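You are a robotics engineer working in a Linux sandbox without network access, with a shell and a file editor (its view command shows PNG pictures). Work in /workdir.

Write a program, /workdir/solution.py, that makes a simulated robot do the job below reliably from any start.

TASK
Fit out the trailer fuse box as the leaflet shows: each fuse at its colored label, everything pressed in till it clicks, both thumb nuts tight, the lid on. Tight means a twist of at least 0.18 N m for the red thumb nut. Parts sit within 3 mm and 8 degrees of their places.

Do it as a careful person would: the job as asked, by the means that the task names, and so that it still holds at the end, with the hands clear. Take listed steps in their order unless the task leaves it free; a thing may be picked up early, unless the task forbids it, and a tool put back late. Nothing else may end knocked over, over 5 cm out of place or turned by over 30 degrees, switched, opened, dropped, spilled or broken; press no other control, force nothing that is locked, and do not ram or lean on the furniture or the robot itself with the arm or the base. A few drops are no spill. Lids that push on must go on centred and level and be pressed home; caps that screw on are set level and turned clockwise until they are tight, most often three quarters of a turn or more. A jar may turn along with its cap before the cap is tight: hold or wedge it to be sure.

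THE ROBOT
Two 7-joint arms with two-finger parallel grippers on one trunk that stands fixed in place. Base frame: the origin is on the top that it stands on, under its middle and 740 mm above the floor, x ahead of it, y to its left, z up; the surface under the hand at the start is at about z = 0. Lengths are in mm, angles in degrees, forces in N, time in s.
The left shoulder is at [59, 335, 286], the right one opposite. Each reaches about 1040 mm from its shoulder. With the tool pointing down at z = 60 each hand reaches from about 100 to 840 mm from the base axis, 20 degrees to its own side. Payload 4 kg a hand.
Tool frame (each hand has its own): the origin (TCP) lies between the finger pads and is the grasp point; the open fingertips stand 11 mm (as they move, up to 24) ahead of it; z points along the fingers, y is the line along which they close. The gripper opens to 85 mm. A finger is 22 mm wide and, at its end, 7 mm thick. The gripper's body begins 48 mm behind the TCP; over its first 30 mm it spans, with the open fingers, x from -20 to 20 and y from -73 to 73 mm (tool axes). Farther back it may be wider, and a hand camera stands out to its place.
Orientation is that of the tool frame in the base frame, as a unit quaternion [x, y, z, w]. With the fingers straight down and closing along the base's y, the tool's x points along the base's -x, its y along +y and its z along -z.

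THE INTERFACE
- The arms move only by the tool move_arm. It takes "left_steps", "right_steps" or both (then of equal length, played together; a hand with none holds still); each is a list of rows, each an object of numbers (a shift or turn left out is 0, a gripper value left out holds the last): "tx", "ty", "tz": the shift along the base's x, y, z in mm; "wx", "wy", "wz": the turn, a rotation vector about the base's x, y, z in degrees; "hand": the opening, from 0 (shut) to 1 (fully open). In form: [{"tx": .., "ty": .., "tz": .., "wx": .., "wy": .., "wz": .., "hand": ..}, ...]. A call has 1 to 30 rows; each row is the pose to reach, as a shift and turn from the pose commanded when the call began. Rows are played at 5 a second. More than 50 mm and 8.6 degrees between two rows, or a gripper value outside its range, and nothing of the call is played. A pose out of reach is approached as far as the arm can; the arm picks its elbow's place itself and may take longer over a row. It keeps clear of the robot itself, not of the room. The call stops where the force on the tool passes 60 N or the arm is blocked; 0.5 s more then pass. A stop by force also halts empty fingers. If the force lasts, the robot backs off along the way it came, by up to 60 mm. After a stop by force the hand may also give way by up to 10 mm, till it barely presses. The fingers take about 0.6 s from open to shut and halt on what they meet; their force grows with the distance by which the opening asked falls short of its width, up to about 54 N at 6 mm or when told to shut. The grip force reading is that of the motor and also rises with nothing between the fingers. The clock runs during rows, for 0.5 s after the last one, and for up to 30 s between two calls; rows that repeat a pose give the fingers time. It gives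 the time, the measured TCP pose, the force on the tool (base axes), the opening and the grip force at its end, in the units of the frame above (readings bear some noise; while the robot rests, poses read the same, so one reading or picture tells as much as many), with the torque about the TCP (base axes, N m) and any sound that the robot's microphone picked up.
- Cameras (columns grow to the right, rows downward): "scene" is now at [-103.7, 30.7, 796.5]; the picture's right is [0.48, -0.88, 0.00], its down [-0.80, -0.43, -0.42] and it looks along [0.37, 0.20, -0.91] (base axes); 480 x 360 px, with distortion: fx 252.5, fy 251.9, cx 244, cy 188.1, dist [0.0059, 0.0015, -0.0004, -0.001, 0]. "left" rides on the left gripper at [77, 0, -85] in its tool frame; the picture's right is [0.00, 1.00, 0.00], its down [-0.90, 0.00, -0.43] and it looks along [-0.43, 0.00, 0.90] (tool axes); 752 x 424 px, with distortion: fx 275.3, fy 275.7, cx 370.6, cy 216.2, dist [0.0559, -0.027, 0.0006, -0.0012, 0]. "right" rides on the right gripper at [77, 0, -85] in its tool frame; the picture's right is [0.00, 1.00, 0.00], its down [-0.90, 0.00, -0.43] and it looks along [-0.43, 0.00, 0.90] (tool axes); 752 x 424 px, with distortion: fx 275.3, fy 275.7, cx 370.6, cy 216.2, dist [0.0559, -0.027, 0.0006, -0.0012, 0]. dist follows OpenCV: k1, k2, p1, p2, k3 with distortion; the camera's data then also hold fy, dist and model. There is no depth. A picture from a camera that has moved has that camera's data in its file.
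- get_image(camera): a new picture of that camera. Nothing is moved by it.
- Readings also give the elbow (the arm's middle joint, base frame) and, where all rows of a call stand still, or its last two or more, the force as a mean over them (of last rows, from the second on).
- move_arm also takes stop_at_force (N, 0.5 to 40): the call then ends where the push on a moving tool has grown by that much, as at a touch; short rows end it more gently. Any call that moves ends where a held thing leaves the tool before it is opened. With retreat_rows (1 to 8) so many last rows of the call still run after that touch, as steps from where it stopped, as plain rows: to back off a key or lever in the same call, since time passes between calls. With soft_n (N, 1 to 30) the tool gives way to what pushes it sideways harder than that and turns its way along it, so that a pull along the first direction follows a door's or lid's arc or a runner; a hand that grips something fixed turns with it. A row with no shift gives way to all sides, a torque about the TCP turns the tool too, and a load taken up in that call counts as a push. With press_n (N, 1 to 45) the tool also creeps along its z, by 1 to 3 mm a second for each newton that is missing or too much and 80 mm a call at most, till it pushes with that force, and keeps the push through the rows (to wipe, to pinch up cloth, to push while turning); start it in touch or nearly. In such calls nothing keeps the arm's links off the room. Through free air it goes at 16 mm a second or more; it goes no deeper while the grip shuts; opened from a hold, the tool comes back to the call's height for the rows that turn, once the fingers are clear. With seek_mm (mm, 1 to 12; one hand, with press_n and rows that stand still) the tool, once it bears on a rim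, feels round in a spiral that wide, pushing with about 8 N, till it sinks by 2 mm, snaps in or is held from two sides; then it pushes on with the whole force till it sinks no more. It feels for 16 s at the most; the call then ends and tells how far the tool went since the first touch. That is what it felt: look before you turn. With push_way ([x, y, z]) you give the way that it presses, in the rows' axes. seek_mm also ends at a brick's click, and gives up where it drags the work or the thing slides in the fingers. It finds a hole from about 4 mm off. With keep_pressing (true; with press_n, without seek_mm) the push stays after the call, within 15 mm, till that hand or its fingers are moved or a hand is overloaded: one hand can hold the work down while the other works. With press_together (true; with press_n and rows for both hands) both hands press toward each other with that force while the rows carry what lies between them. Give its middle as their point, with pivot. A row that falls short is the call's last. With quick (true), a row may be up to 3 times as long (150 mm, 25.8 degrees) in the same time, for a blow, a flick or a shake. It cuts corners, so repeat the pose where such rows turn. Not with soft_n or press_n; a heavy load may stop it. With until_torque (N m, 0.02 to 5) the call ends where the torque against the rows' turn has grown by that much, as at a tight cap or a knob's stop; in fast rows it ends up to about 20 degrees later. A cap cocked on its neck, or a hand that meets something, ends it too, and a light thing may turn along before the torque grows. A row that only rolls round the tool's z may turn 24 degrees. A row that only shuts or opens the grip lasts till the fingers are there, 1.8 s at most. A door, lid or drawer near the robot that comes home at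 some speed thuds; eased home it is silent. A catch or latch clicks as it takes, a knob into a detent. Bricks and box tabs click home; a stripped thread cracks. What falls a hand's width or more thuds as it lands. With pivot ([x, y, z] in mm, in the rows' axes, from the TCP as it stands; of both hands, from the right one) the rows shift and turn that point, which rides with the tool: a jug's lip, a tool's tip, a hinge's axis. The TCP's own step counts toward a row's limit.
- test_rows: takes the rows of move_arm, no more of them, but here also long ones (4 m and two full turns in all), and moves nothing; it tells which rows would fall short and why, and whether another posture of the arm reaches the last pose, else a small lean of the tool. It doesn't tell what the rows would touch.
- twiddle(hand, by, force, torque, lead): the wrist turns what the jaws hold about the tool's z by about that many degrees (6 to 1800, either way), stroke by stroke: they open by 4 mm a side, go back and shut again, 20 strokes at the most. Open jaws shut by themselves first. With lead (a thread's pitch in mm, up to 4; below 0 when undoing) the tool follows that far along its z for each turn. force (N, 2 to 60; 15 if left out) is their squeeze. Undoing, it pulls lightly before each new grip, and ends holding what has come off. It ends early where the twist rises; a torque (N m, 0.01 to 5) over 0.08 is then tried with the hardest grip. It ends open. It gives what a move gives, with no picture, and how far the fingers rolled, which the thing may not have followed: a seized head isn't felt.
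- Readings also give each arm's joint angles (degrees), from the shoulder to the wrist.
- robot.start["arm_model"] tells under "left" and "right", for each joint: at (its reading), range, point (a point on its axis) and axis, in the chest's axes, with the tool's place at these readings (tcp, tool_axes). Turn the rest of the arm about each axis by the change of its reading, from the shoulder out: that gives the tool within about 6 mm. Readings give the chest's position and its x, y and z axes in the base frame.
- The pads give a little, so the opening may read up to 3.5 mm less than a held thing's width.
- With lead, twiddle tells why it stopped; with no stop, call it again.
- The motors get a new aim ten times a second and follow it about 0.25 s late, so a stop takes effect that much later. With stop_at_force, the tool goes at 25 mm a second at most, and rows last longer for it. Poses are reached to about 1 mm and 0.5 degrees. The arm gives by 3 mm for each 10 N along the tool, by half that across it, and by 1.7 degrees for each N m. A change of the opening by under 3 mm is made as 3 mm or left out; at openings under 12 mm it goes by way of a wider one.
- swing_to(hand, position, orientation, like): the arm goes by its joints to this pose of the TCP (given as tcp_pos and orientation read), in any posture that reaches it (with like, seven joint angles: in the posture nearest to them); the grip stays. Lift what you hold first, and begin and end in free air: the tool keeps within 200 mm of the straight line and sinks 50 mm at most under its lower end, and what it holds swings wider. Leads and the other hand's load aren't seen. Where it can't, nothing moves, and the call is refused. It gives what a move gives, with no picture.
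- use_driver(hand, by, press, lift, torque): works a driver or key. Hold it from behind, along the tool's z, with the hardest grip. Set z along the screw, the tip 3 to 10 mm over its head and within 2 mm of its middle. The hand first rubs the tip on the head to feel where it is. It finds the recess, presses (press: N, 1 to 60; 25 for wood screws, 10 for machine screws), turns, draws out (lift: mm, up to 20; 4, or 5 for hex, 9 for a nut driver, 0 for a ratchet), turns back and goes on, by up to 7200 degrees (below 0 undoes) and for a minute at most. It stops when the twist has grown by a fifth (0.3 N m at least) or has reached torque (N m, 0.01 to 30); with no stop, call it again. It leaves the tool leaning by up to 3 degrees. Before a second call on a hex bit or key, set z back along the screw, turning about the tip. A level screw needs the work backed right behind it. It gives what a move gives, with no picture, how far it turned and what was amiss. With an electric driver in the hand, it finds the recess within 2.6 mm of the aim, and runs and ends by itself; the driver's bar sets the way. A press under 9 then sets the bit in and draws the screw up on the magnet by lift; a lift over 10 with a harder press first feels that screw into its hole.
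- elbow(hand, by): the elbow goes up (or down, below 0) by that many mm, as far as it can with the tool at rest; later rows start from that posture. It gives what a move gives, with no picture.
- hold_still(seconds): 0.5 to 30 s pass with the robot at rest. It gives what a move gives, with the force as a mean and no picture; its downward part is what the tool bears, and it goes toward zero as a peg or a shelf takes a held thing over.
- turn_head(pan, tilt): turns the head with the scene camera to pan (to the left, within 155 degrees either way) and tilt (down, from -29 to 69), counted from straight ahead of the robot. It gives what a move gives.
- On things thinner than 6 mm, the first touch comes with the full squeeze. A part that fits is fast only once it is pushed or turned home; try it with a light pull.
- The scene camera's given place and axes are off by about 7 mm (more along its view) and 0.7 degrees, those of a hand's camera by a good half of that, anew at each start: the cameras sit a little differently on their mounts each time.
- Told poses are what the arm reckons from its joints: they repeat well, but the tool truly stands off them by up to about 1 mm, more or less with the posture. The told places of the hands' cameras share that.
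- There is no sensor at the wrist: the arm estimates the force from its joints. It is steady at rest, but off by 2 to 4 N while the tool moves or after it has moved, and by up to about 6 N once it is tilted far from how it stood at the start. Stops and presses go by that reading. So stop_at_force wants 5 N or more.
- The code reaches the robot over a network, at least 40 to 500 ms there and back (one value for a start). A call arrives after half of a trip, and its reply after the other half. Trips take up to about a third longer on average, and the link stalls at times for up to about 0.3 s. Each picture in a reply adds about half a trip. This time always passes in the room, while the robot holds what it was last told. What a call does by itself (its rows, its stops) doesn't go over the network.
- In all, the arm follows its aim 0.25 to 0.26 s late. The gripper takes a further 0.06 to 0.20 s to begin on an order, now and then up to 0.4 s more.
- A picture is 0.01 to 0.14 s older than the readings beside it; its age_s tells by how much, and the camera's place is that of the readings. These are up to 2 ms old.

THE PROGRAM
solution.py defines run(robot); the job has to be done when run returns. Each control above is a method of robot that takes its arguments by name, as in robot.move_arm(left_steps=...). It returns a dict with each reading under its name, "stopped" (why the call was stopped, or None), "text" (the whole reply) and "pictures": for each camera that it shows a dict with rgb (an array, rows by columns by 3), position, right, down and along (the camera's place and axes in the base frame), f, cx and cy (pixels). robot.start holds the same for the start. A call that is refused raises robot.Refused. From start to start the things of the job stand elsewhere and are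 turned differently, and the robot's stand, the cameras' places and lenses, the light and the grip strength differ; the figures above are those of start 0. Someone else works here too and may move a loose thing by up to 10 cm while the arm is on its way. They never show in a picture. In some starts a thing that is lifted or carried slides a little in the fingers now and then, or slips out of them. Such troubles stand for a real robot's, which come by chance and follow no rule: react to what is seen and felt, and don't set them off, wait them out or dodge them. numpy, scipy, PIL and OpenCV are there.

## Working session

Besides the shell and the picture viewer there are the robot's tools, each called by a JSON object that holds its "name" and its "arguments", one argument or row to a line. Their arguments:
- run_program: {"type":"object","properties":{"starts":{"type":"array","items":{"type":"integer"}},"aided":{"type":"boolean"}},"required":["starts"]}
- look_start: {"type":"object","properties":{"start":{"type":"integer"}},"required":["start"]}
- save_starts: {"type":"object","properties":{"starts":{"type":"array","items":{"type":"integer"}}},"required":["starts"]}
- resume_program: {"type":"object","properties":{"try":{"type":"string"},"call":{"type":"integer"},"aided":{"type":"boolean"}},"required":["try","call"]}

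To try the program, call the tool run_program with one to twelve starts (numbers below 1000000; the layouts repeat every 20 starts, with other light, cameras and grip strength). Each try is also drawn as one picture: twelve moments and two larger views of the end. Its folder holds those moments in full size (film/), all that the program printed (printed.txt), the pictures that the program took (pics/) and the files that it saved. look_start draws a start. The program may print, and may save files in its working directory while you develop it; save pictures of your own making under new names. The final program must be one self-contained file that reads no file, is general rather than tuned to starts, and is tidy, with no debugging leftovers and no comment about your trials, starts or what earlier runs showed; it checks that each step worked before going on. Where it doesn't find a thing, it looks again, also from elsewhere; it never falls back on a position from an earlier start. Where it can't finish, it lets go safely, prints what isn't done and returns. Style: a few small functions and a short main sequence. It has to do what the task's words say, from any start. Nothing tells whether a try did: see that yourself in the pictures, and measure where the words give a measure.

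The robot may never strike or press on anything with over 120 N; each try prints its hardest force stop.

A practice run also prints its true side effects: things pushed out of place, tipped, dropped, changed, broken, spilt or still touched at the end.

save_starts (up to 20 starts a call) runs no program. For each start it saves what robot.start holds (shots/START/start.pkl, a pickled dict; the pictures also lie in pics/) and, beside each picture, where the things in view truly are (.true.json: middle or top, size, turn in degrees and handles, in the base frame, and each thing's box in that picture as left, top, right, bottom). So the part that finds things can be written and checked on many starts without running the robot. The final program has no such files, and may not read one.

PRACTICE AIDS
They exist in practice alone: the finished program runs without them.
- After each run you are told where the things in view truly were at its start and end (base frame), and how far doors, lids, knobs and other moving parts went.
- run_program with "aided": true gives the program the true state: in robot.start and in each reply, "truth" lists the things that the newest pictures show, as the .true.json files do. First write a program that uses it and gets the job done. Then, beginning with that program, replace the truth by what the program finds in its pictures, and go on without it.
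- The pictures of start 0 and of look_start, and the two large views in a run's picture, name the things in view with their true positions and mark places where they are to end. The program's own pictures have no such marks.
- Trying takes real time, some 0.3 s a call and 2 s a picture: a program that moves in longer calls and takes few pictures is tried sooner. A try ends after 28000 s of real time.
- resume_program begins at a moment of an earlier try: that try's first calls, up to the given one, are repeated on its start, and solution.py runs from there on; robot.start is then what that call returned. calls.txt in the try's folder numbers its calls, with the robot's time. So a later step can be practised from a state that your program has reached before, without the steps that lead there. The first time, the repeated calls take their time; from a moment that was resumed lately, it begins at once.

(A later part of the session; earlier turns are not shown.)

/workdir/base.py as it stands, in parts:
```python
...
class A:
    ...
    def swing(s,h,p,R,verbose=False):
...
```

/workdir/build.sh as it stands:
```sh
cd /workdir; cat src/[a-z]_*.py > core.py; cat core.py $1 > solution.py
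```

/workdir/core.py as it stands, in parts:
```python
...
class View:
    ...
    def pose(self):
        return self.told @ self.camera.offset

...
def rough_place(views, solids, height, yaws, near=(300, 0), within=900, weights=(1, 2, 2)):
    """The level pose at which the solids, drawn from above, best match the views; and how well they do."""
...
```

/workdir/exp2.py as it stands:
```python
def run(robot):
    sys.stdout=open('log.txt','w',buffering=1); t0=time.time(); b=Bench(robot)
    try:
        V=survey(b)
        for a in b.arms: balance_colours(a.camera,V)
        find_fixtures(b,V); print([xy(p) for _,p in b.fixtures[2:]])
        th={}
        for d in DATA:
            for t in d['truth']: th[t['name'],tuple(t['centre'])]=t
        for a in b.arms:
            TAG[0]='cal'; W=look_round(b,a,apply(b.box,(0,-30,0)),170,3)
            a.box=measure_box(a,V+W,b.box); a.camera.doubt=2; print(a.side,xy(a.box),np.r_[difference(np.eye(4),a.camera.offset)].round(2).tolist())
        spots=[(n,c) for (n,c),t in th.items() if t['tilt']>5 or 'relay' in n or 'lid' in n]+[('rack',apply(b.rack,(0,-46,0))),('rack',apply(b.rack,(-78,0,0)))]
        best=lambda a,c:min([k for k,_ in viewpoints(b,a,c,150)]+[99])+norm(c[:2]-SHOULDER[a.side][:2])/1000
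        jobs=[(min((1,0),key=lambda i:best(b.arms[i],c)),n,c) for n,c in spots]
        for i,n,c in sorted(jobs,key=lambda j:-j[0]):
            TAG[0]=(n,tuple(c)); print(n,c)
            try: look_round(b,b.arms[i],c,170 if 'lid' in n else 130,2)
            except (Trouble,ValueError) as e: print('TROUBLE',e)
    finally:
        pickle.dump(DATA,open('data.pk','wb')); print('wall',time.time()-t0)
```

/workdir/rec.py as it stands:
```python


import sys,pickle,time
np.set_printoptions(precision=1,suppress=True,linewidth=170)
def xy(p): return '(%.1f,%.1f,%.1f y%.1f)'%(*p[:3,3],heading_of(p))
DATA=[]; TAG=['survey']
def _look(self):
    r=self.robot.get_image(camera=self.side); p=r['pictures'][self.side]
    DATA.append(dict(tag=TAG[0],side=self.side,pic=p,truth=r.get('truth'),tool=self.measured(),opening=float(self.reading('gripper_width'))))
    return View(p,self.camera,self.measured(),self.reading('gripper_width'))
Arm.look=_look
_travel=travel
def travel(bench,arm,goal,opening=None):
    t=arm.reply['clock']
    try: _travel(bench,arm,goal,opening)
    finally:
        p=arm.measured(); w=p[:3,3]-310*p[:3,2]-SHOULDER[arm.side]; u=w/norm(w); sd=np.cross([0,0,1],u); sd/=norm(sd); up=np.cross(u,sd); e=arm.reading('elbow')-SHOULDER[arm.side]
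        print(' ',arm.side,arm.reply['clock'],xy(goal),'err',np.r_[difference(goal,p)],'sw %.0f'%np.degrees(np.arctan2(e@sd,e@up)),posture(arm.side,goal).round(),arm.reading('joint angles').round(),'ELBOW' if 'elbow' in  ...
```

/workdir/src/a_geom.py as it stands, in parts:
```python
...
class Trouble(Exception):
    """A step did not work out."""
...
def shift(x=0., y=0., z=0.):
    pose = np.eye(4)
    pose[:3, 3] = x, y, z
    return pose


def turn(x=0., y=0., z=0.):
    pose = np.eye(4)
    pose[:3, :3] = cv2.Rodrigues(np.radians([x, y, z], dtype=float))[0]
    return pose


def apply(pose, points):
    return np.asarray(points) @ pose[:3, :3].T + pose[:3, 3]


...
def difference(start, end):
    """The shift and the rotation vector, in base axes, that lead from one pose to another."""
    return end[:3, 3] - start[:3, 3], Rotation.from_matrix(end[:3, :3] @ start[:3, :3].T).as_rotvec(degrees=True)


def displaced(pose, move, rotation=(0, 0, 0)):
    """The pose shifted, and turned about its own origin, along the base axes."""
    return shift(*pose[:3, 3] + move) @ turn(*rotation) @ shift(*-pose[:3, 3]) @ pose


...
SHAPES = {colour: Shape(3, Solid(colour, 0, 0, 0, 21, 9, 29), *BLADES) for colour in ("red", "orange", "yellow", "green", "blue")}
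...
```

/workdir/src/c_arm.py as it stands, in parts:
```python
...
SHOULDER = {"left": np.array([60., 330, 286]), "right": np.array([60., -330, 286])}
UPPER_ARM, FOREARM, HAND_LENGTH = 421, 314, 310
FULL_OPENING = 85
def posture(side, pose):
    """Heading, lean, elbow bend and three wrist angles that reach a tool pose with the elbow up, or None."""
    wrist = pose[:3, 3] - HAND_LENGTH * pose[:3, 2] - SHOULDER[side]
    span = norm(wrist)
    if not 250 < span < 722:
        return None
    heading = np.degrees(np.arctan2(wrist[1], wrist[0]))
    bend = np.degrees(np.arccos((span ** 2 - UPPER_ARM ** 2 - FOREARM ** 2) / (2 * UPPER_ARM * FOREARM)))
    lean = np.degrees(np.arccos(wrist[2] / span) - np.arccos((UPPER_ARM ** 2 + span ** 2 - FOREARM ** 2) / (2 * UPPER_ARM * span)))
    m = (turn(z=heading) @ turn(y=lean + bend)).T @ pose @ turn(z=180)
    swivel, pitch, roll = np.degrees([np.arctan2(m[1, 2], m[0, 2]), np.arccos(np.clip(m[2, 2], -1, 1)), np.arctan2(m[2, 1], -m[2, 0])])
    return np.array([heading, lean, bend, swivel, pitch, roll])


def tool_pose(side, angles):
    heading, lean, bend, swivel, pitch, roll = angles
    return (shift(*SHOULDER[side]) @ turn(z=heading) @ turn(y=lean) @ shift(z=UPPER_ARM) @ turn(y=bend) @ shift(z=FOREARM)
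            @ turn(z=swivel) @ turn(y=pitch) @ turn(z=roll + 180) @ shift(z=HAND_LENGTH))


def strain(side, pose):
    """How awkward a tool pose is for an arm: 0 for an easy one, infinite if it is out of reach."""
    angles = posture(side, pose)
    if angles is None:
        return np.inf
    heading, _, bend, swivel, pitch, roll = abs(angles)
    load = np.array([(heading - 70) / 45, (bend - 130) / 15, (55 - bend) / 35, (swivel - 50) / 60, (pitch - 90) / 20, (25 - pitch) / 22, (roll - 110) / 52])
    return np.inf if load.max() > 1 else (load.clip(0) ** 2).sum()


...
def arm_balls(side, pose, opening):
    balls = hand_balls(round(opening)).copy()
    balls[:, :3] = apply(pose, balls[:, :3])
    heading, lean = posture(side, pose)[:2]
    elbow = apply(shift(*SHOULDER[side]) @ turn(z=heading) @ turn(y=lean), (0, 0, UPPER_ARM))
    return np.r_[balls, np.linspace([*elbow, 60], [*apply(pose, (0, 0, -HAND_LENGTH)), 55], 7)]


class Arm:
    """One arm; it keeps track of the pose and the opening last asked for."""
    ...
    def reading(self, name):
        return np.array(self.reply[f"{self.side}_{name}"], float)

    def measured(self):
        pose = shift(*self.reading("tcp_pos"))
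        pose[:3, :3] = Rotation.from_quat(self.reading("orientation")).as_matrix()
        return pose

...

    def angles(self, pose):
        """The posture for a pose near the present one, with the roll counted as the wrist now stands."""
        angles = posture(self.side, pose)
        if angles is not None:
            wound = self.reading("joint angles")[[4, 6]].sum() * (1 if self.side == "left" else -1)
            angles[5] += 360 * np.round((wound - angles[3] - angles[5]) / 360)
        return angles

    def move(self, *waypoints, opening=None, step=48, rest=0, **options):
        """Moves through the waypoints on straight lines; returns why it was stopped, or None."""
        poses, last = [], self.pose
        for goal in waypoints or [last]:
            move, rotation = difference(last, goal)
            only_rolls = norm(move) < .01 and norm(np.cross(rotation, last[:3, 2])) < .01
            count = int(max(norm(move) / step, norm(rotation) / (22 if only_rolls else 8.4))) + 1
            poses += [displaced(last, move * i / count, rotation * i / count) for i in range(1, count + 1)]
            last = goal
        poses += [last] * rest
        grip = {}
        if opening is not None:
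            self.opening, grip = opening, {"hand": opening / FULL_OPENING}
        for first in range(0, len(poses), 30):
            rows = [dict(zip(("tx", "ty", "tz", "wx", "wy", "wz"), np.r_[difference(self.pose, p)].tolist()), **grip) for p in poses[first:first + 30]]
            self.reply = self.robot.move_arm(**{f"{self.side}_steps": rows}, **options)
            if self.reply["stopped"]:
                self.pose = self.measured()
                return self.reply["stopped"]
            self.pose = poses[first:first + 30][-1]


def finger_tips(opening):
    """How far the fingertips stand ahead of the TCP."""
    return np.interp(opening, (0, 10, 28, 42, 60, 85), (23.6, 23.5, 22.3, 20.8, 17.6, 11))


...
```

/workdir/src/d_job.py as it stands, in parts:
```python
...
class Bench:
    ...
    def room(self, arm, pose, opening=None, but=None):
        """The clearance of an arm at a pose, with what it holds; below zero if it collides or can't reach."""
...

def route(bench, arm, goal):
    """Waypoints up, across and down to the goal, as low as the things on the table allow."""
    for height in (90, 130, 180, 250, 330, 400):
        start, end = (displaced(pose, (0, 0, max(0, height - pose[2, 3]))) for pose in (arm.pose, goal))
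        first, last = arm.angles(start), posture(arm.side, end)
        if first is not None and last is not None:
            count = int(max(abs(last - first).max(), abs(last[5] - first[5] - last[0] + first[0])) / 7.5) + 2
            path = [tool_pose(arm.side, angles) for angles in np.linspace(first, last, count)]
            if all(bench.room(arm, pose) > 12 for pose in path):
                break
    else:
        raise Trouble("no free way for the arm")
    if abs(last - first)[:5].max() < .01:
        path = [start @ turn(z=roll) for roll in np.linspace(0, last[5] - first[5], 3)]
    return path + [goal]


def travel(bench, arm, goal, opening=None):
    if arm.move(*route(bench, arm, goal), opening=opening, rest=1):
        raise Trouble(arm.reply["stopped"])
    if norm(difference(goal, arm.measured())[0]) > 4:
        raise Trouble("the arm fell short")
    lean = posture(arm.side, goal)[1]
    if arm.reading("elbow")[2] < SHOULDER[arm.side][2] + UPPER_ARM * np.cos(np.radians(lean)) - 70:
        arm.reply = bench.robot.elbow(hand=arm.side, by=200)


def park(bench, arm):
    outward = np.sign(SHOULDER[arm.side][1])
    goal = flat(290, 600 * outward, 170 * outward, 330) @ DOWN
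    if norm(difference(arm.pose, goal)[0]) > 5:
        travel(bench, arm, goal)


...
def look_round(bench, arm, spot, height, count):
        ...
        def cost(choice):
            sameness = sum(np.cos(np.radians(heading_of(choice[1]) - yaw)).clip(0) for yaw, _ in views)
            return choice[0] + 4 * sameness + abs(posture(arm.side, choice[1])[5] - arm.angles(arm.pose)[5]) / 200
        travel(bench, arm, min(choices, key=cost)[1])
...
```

```bash
cd /workdir
python - <<'E'
s=open('src/c_arm.py').read()
s=s.replace('''UPPER_ARM, FOREARM''','''JOINT_SIGNS = {"left": np.array([-1, 1, 1, 1, 1, 1, 1]), "right": np.array([1, 1, -1, 1, -1, 1, -1])}
UPPER_ARM, FOREARM''',1)
s=s.replace('"""Heading, lean, elbow bend and three wrist angles that reach a tool pose with the elbow up, or None."""','"""The joint angles that reach a tool pose with the elbow straight up, or None."""')
s=s.replace("return np.array([heading, lean, bend, swivel, pitch, roll])","return np.array([heading, lean, 0, bend, swivel, pitch, roll]) * JOINT_SIGNS[side]")
a=s.index('def tool_pose'); b=s.index('def strain')
s=s[:a]+'''def elbow_and_tool(side, angles):
    heading, lean, twist, bend, swivel, pitch, roll = angles * JOINT_SIGNS[side]
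    elbow = shift(*SHOULDER[side]) @ turn(z=heading) @ turn(y=lean) @ turn(z=twist) @ shift(z=UPPER_ARM)
    return elbow[:3, 3], elbow @ turn(y=bend) @ shift(z=FOREARM) @ turn(z=swivel) @ turn(y=pitch) @ turn(z=roll + 180) @ shift(z=HAND_LENGTH)


'''+s[b:]
s=s.replace("heading, _, bend, swivel, pitch, roll = abs(angles)","heading, _, _, bend, swivel, pitch, roll = abs(angles)")
s=s.replace('''    heading, lean = posture(side, pose)[:2]
    elbow = apply(shift(*SHOULDER[side]) @ turn(z=heading) @ turn(y=lean), (0, 0, UPPER_ARM))
''','''    elbow = elbow_and_tool(side, posture(side, pose))[0]
''')
a=s.index('    def angles(self'); b=s.index('    def move(self')
s=s[:a]+'''    def swing(self, pose):
        """Goes to a pose by the joints; returns whether the robot took the order."""
        try:
            self.reply = self.robot.swing_to(hand=self.side, position=pose[:3, 3].tolist(), like=posture(self.side, pose).tolist(),
                                             orientation=Rotation.from_matrix(pose[:3, :3]).as_quat().tolist())
        except self.robot.Refused:
            return False
        self.pose = self.measured() if self.reply["stopped"] else pose
        return True

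'''+s[b:]
open('src/c_arm.py','w').write(s)
s=open('src/d_job.py').read()
a=s.index('def route('); b=s.index('def park')
s=s[:a]+'''def route(bench, arm, goal):
    """Poses from above the tool to above the goal, as low as the things on the table allow."""
    for height in (90, 130, 180, 250, 330, 400):
        first, last = (posture(arm.side, displaced(pose, (0, 0, max(0, height - pose[2, 3])))) for pose in (arm.pose, goal))
        if first is not None and last is not None:
            first[6] += 360 * np.round((arm.reading("joint angles") - first)[[4, 6]].sum() / 360)
            path = [elbow_and_tool(arm.side, angles)[1] for angles in np.linspace(first, last, int(abs(last - first).max() / 4) + 2)]
            if all(bench.room(arm, pose) > 12 for pose in path):
                return path
    raise Trouble("there is no free way for the arm")


def travel(bench, arm, goal, opening=None):
    """Takes the tool up, across and down to the goal."""
    path = route(bench, arm, goal)
    if abs(posture(arm.side, path[-1]) - arm.reading("joint angles")).max() > 35:
        if path[0][2, 3] > arm.pose[2, 3] + 1:
            arm.go(path[0])
        for stop in (len(path) - 1, len(path) // 2):
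            if arm.swing(path[stop]):
                path = path[stop + 1:] if stop < len(path) - 1 and not arm.swing(path[-1]) else []
                break
    if path or not np.allclose(arm.pose, goal, atol=.01) or opening not in (None, arm.opening):
        arm.go(*path[:1], *path[2:-1:2], *path[-1:], goal, opening=opening, rest=1)
    if norm(difference(goal, arm.measured())[0]) > 4:
        raise Trouble("the arm fell short")


'''+s[b:]
s=s.replace('abs(posture(arm.side, choice[1])[5] - arm.angles(arm.pose)[5]) / 200','abs(posture(arm.side, choice[1]) - arm.reading("joint angles")).max() / 150')
open('src/d_job.py','w').write(s)
s=open('src/c_arm.py').read()
s=s.replace('''            self.pose = poses[first:first + 30][-1]
''','''            self.pose = poses[first:first + 30][-1]

    def go(self, *waypoints, **options):
        """A move that has to run to its end."""
        if self.move(*waypoints, **options):
            raise Trouble(self.reply["stopped"])
''')
open('src/c_arm.py','w').write(s)
s=open('rec.py').read()
s=s.replace(",'ELBOW' if 'elbow' in arm.reply['text'].split('\\n')[0] else ''","")
s+='''_swing=Arm.swing
def _sw(self,pose):
    ok=_swing(self,pose)
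    if not ok: print('REFUSED',self.side,xy(pose),posture(self.side,pose).round(),self.reading('joint angles').round())
    return ok
Arm.swing=_sw
'''
open('rec.py','w').write(s)
s=open('exp2.py').read()
s=s.replace("    finally:","    except Exception as e:\n        import traceback; traceback.print_exc(file=sys.stdout)\n    finally:")
open('exp2.py','w').write(s)
E
sh build.sh "rec.py exp2.py"
```

```text
(no output)
```

{"name": "run_program", "arguments": {
  "starts": [0,19],
  "aided": true
}}

```text
start 0: the program ran to its end; ended at 206 s after 65 calls; force stops 0; side effects: none; picture: runs/012_start0/film.png
truly, at the start (base frame, mm): main fuse middle [207.0, -10.0, 29.0], turned 0.0 degrees; green blade fuse middle [260.0, -116.0, 27.0], turned -90.0 degrees; yellow blade fuse middle [305.0, -70.0, 27.0], turned -90.0 degrees; circuit breaker middle [305.0, -162.0, 32.0], turned -90.0 degrees; orange blade fuse middle [347.0, 69.0, 5.0], turned 92.0 degrees; blue blade fuse middle [410.0, -9.0, 5.0], turned 178.0 degrees; red blade fuse middle [260.0, -24.0, 27.0], turned -90.0 degrees; orange blade fuse middle [305.0, 22.0, 27.0], turned -90.0 degrees; yellow blade fuse middle [260.0, -70.0, 27.0], turned -90.0 degrees; green blade fuse middle [305.0, -116.0, 27.0], turned -90.0 degrees; circuit breaker middle [260.0, -162.0, 32.0], turned -90.0 degrees; plug-in relay middle [385.0, -240.0, 14.0], turned -127.0 degrees; turn signal flasher middle [423.0, -130.0, 14.0], turned -4.0 degrees; plug-in relay middle [417.0, -69.0, 14.0], turned -15.0 degrees; plug-in relay middle [398.0, 166.0, 14.0], turned -31.0 degrees; red thumb nut middle [207.0, -100.0, 32.0], turned -90.0 degrees
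truly, at the end (base frame, mm): main fuse middle [207.0, -10.0, 29.0], turned 0.0 degrees; green blade fuse middle [260.0, -116.0, 27.0], turned -90.0 degrees; yellow blade fuse middle [305.0, -70.0, 27.0], turned -90.0 degrees; circuit breaker middle [305.0, -162.0, 32.0], turned -90.0 degrees; orange blade fuse middle [347.0, 69.0, 5.0], turned 92.0 degrees; blue blade fuse middle [410.0, -9.0, 5.0], turned 178.0 degrees; red blade fuse middle [260.0, -24.0, 27.0], turned -90.0 degrees; orange blade fuse middle [305.0, 22.0, 27.0], turned -90.0 degrees; yellow blade fuse middle [260.0, -70.0, 27.0], turned -90.0 degrees; green blade fuse middle [305.0, -116.0, 27.0], turned -90.0 degrees; circuit breaker middle [260.0, -162.0, 32.0], turned -90.0 degrees; plug-in relay middle [385.0, -240.0, 14.0], turned -127.0 degrees; turn signal flasher middle [423.0, -130.0, 14.0], turned -4.0 degrees; plug-in relay middle [417.0, -69.0, 14.0], turned -15.0 degrees; plug-in relay middle [398.0, 166.0, 14.0], turned -31.0 degrees; red thumb nut middle [207.0, -100.0, 32.0], turned -90.0 degrees

start 19: the program ran to its end; ended at 244 s after 76 calls; force stops 0; side effects: none; picture: runs/012_start19/film.png
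truly, at the start (base frame, mm): main fuse middle [139.0, -12.0, 29.0], turned -45.0 degrees; green blade fuse middle [102.0, -124.0, 27.0], turned -135.0 degrees; yellow blade fuse middle [166.0, -124.0, 27.0], turned -135.0 degrees; circuit breaker middle [101.0, -189.0, 32.0], turned -135.0 degrees; orange blade fuse middle [255.0, -10.0, 7.0], turned 69.0 degrees; blue blade fuse middle [199.0, -91.0, 27.0], turned -135.0 degrees; red blade fuse middle [167.0, -59.0, 27.0], turned -135.0 degrees; orange blade fuse middle [397.0, 3.0, 5.0], turned -33.0 degrees; yellow blade fuse middle [134.0, -92.0, 27.0], turned -135.0 degrees; green blade fuse middle [246.0, -231.0, 5.0], turned 121.0 degrees; circuit breaker middle [69.0, -157.0, 32.0], turned -135.0 degrees; plug-in relay middle [-8.0, -175.0, 14.0], turned 32.0 degrees; turn signal flasher middle [37.0, -217.0, 14.0], turned -102.0 degrees; plug-in relay middle [193.0, 145.0, 14.0], turned -43.0 degrees; plug-in relay middle [95.0, 53.0, 14.0], turned 58.0 degrees; red thumb nut middle [76.0, -76.0, 32.0], turned -135.0 degrees
truly, at the end (base frame, mm): main fuse middle [139.0, -12.0, 29.0], turned -45.0 degrees; green blade fuse middle [102.0, -124.0, 27.0], turned -135.0 degrees; yellow blade fuse middle [166.0, -124.0, 27.0], turned -135.0 degrees; circuit breaker middle [101.0, -189.0, 32.0], turned -135.0 degrees; orange blade fuse middle [255.0, -10.0, 7.0], turned 69.0 degrees; blue blade fuse middle [199.0, -91.0, 27.0], turned -135.0 degrees; red blade fuse middle [167.0, -59.0, 27.0], turned -135.0 degrees; orange blade fuse middle [397.0, 3.0, 5.0], turned -33.0 degrees; yellow blade fuse middle [134.0, -92.0, 27.0], turned -135.0 degrees; green blade fuse middle [246.0, -231.0, 5.0],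 turned 121.0 degrees; circuit breaker middle [69.0, -157.0, 32.0], turned -135.0 degrees; plug-in relay middle [-8.0, -175.0, 14.0], turned 32.0 degrees; turn signal flasher middle [37.0, -217.0, 14.0], turned -102.0 degrees; plug-in relay middle [193.0, 145.0, 14.0], turned -43.0 degrees; plug-in relay middle [95.0, 53.0, 14.0], turned 58.0 degrees; red thumb nut middle [76.0, -76.0, 32.0], turned -135.0 degrees
```

```bash
cd /workdir; for d in runs/012*; do echo $d; grep -v '^  [lr]' $d/log.txt | cut -c1-200; done; grep '^  [lr]' runs/012_start0/log.txt | cut -c1-170 | sed -n '1,40p' | awk '{$1=$1};1' | sed 's/err.*sw/sw/'
```

```text
runs/012_start0
['(256.0,271.0,0.0 y0.0)', '(283.0,-68.0,-0.0 y-0.2)', '(434.9,247.6,0.0 y0.2)']
left (249.8,270.5,-0.0 y0.1) [3.52, -3.18, -5.79, -0.22, 0.46, 0.02]
right (249.7,270.7,-0.0 y0.1) [0.01, 0.61, -1.98, -0.41, 0.37, -0.2]
blue blade fuse (410.0, -9.0, 5.0)
plug-in relay (385.0, -240.0, 14.0)
turn signal flasher (423.0, -130.0, 14.0)
plug-in relay (417.0, -69.0, 14.0)
rack [ 282.8 -114.    -0. ]
rack [205.  -67.7  -0. ]
orange blade fuse (347.0, 69.0, 5.0)
plug-in relay (398.0, 166.0, 14.0)
wall 163.0339343547821
runs/012_start19
['(370.2,157.2,0.0 y-45.0)', '(153.7,-111.1,0.0 y-44.9)', '(480.4,10.4,0.0 y-43.2)']
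left (367.5,155.2,0.0 y-45.0) [-4.2, -0.51, -4.69, 0.05, -0.12, -0.3]
right (368.0,156.2,0.0 y-44.8) [2.57, 1.07, 2.53, -0.17, -0.02, -0.41]
orange blade fuse (255.0, -10.0, 7.0)
plug-in relay (-8.0, -175.0, 14.0)
TROUBLE there is no free way for the arm
rack [ 98.4 -56.    0. ]
orange blade fuse (397.0, 3.0, 5.0)
green blade fuse (246.0, -231.0, 5.0)
turn signal flasher (37.0, -217.0, 14.0)
plug-in relay (193.0, 145.0, 14.0)
plug-in relay (95.0, 53.0, 14.0)
rack [ 121.2 -143.7    0. ]
wall 192.5267951488495
left 5.1 (330.0,150.0,380.0 y-90.0) sw 2 [34. 1. 0. 92. 0. 87. 56.] [ 23. 2. -12. 91. 1. 87. 56.]
left 15.5 (330.0,150.0,380.0 y90.0) sw 1 [ 34. 1. 0. 92. -0. 87. -124.] [ 25. 2. -8. 92. 0. 87. -124.]
left 19.9 (330.0,450.0,380.0 y90.0) sw 1 [-24. -2. 0. 95. -0. 87. -66.] [-20. -3. 4. 96. 0. 87. -66.]
left 30.3 (330.0,450.0,380.0 y-90.0) sw 2 [-24. -2. 0. 95. 0. 87. 114.] [-14. -3. 10. 96. 0. 87. 114.]
left 34.4 (290.0,600.0,330.0 y-10.0) sw 1 [-50. 6. 0. 95. 0. 78. 60.] [-48. 6. 2. 96. -0. 78. 60.]
right 39.5 (330.0,-150.0,380.0 y90.0) sw -2 [34. 1. -0. 92. 0. 87. 56.] [25. 2. -9. 91. 0. 87. 56.]
right 50.0 (330.0,-150.0,380.0 y-90.0) sw -1 [ 34. 1. -0. 92. -0. 87. -124.] [ 27. 2. -7. 91. 0. 87. -124.]
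right 54.3 (330.0,-450.0,380.0 y-90.0) sw -1 [-24. -2. -0. 95. -0. 87. -66.] [-20. -3. 4. 96. 0. 87. -66.]
right 64.7 (330.0,-450.0,380.0 y90.0) sw -2 [-24. -2. -0. 95. 0. 87. 114.] [-13. -3. 10. 96. 1. 87. 113.]
right 68.8 (290.0,-600.0,330.0 y10.0) sw -1 [-50. 6. -0. 95. 0. 78. 60.] [-47. 6. 4. 95. -1. 78. 61.]
left 77.6 (256.0,241.0,170.0 y-20.0) sw 1 [ 24. -0. 0. 137. -0. 44. -4.] [ 5. 0. -20. 136. 0. 44. -5.]
left 84.2 (256.0,241.0,170.0 y80.0) sw 1 [ 24. -0. 0. 137. -0. 44. -104.] [ 6. 0. -18. 136. 0. 44. -104.]
left 95.7 (256.0,241.0,170.0 y-120.0) sw 1 [ 24. -0. 0. 137. 0. 44. 96.] [ 6. 0. -18. 136. 0. 44. 96.]
left 100.9 (290.0,600.0,330.0 y-10.0) sw 1 [-50. 6. 0. 95. 0. 78. 60.] [-48. 6. 2. 96. -0. 78. 60.]
right 108.5 (256.0,241.0,170.0 y180.0) sw -4 [ 71. 46. -0. 61. 0. 72. 109.] [ 70. 47. -3. 61. 2. 72. 108.]
right 114.9 (256.0,241.0,170.0 y80.0) sw -3 [71. 46. -0. 61. 0. 72. 9.] [71. 47. -1. 61. 0. 73. 9.]
right 121.4 (256.0,241.0,170.0 y-20.0) sw -1 [ 71. 46. -0. 61. -0. 72. -91.] [ 72. 46. 1. 62. -1. 72. -90.]
right 126.8 (410.0,-9.0,130.0 y-40.0) sw 2 [ 43. 33. -0. 96. -0. 51. -83.] [ 46. 33. 6. 96. -5. 51. -78.]
right 133.1 (410.0,-9.0,130.0 y60.0) sw -2 [43. 33. -0. 96. 0. 51. 17.] [41. 33. -2. 96. 1. 51. 16.]
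right 136.3 (385.0,-240.0,130.0 y20.0) sw 3 [ 15. 19. -0. 122. 0. 39. 5.] [ 24. 19. 11. 122. -6. 39. 11.]
right 142.5 (385.0,-240.0,130.0 y120.0) sw -2 [ 15. 19. -0. 122. 0. 39. 105.] [ 13. 19. -2. 122. 2. 39. 103.]
right 145.1 (423.0,-130.0,130.0 y120.0) sw -2 [ 29. 27. -0. 108. 0. 45. 91.] [ 27. 27. -2. 108. 2. 45. 90.]
right 151.5 (423.0,-130.0,130.0 y20.0) sw -1 [ 29. 27. -0. 108. -0. 45. -9.] [ 29. 27. 0. 108. 0. 45. -9.]
right 153.8 (417.0,-69.0,130.0 y20.0) sw -1 [ 36. 30. -0. 102. -0. 48. -16.] [ 36. 30. -0. 102. 0. 48. -16.]
right 160.3 (417.0,-69.0,130.0 y120.0) sw -2 [ 36. 30. -0. 102. 0. 48. 84.] [ 34. 30. -2. 102. 2. 48. 82.]
right 163.0 (282.8,-114.0,130.0 y120.0) sw -3 [ 44. 17. -0. 126. 0. 37. 76.] [ 40. 17. -5. 126. 2. 37. 73.]
right 169.4 (282.8,-114.0,130.0 y20.0) sw -1 [ 44. 17. -0. 126. -0. 37. -24.] [ 43. 16. -0. 126. 0. 37. -24.]
right 171.9 (205.0,-67.7,130.0 y20.0) sw -2 [ 61. 15. -0. 128. -0. 37. -41.] [ 58. 15. -3. 128. 2. 37. -42.]
right 178.4 (205.0,-67.7,130.0 y120.0) sw -2 [ 61. 15. -0. 128. 0. 37. 59.] [ 58. 15. -3. 128. 2. 36. 57.]
right 184.8 (290.0,-600.0,330.0 y10.0) sw -0 [-50. 6. -0. 95. 0. 78. 60.] [-44. 6. 6. 96. -1. 78. 60.]
left 189.7 (347.0,69.0,130.0 y-140.0) sw 3 [ 42. 24. 0. 113. 0. 43. 98.] [ 40. 24. -3. 113. 2. 43. 96.]
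left 196.2 (347.0,69.0,130.0 y-40.0) sw 1 [ 42. 24. 0. 113. -0. 43. -2.] [ 42. 24. 0. 113. -0. 43. -1.]
left 198.6 (398.0,166.0,130.0 y-40.0) sw 1 [ 26. 23. 0. 115. 0. 42. 14.] [ 26. 23. 1. 115. -1. 42. 15.]
left 205.0 (398.0,166.0,130.0 y-140.0) sw 3 [ 26. 23. 0. 115. 0. 42. 114.] [ 23. 23. -3. 115. 2. 42. 112.]
```

```bash
cd /workdir
python - <<'E'
s=open('exp2.py').read()
s=s.replace(" or 'lid' in n]+[",""" ]+[('lid',rough_place(V,SHAPES['lid'].solids,60,range(0,180,5),weights=(1,6,6))[0][:3,3]),""")
s=s.replace("if t['tilt']>5 or 'relay' in n ]","if (t['tilt']>5 or 'relay' in n) and 'lid' not in n]")
open('exp2.py','w').write(s)
E
grep -n spots= exp2.py; sh build.sh "rec.py exp2.py"; python -c "import solution"
```

```text
15:        spots=[(n,c) for (n,c),t in th.items() if (t['tilt']>5 or 'relay' in n) and 'lid' not in n]+[('lid',rough_place(V,SHAPES['lid'].solids,60,range(0,180,5),weights=(1,6,6))[0][:3,3]),('rack',apply(b.rack,(0,-46,0))),('rack',apply(b.rack,(-78,0,0)))]
```

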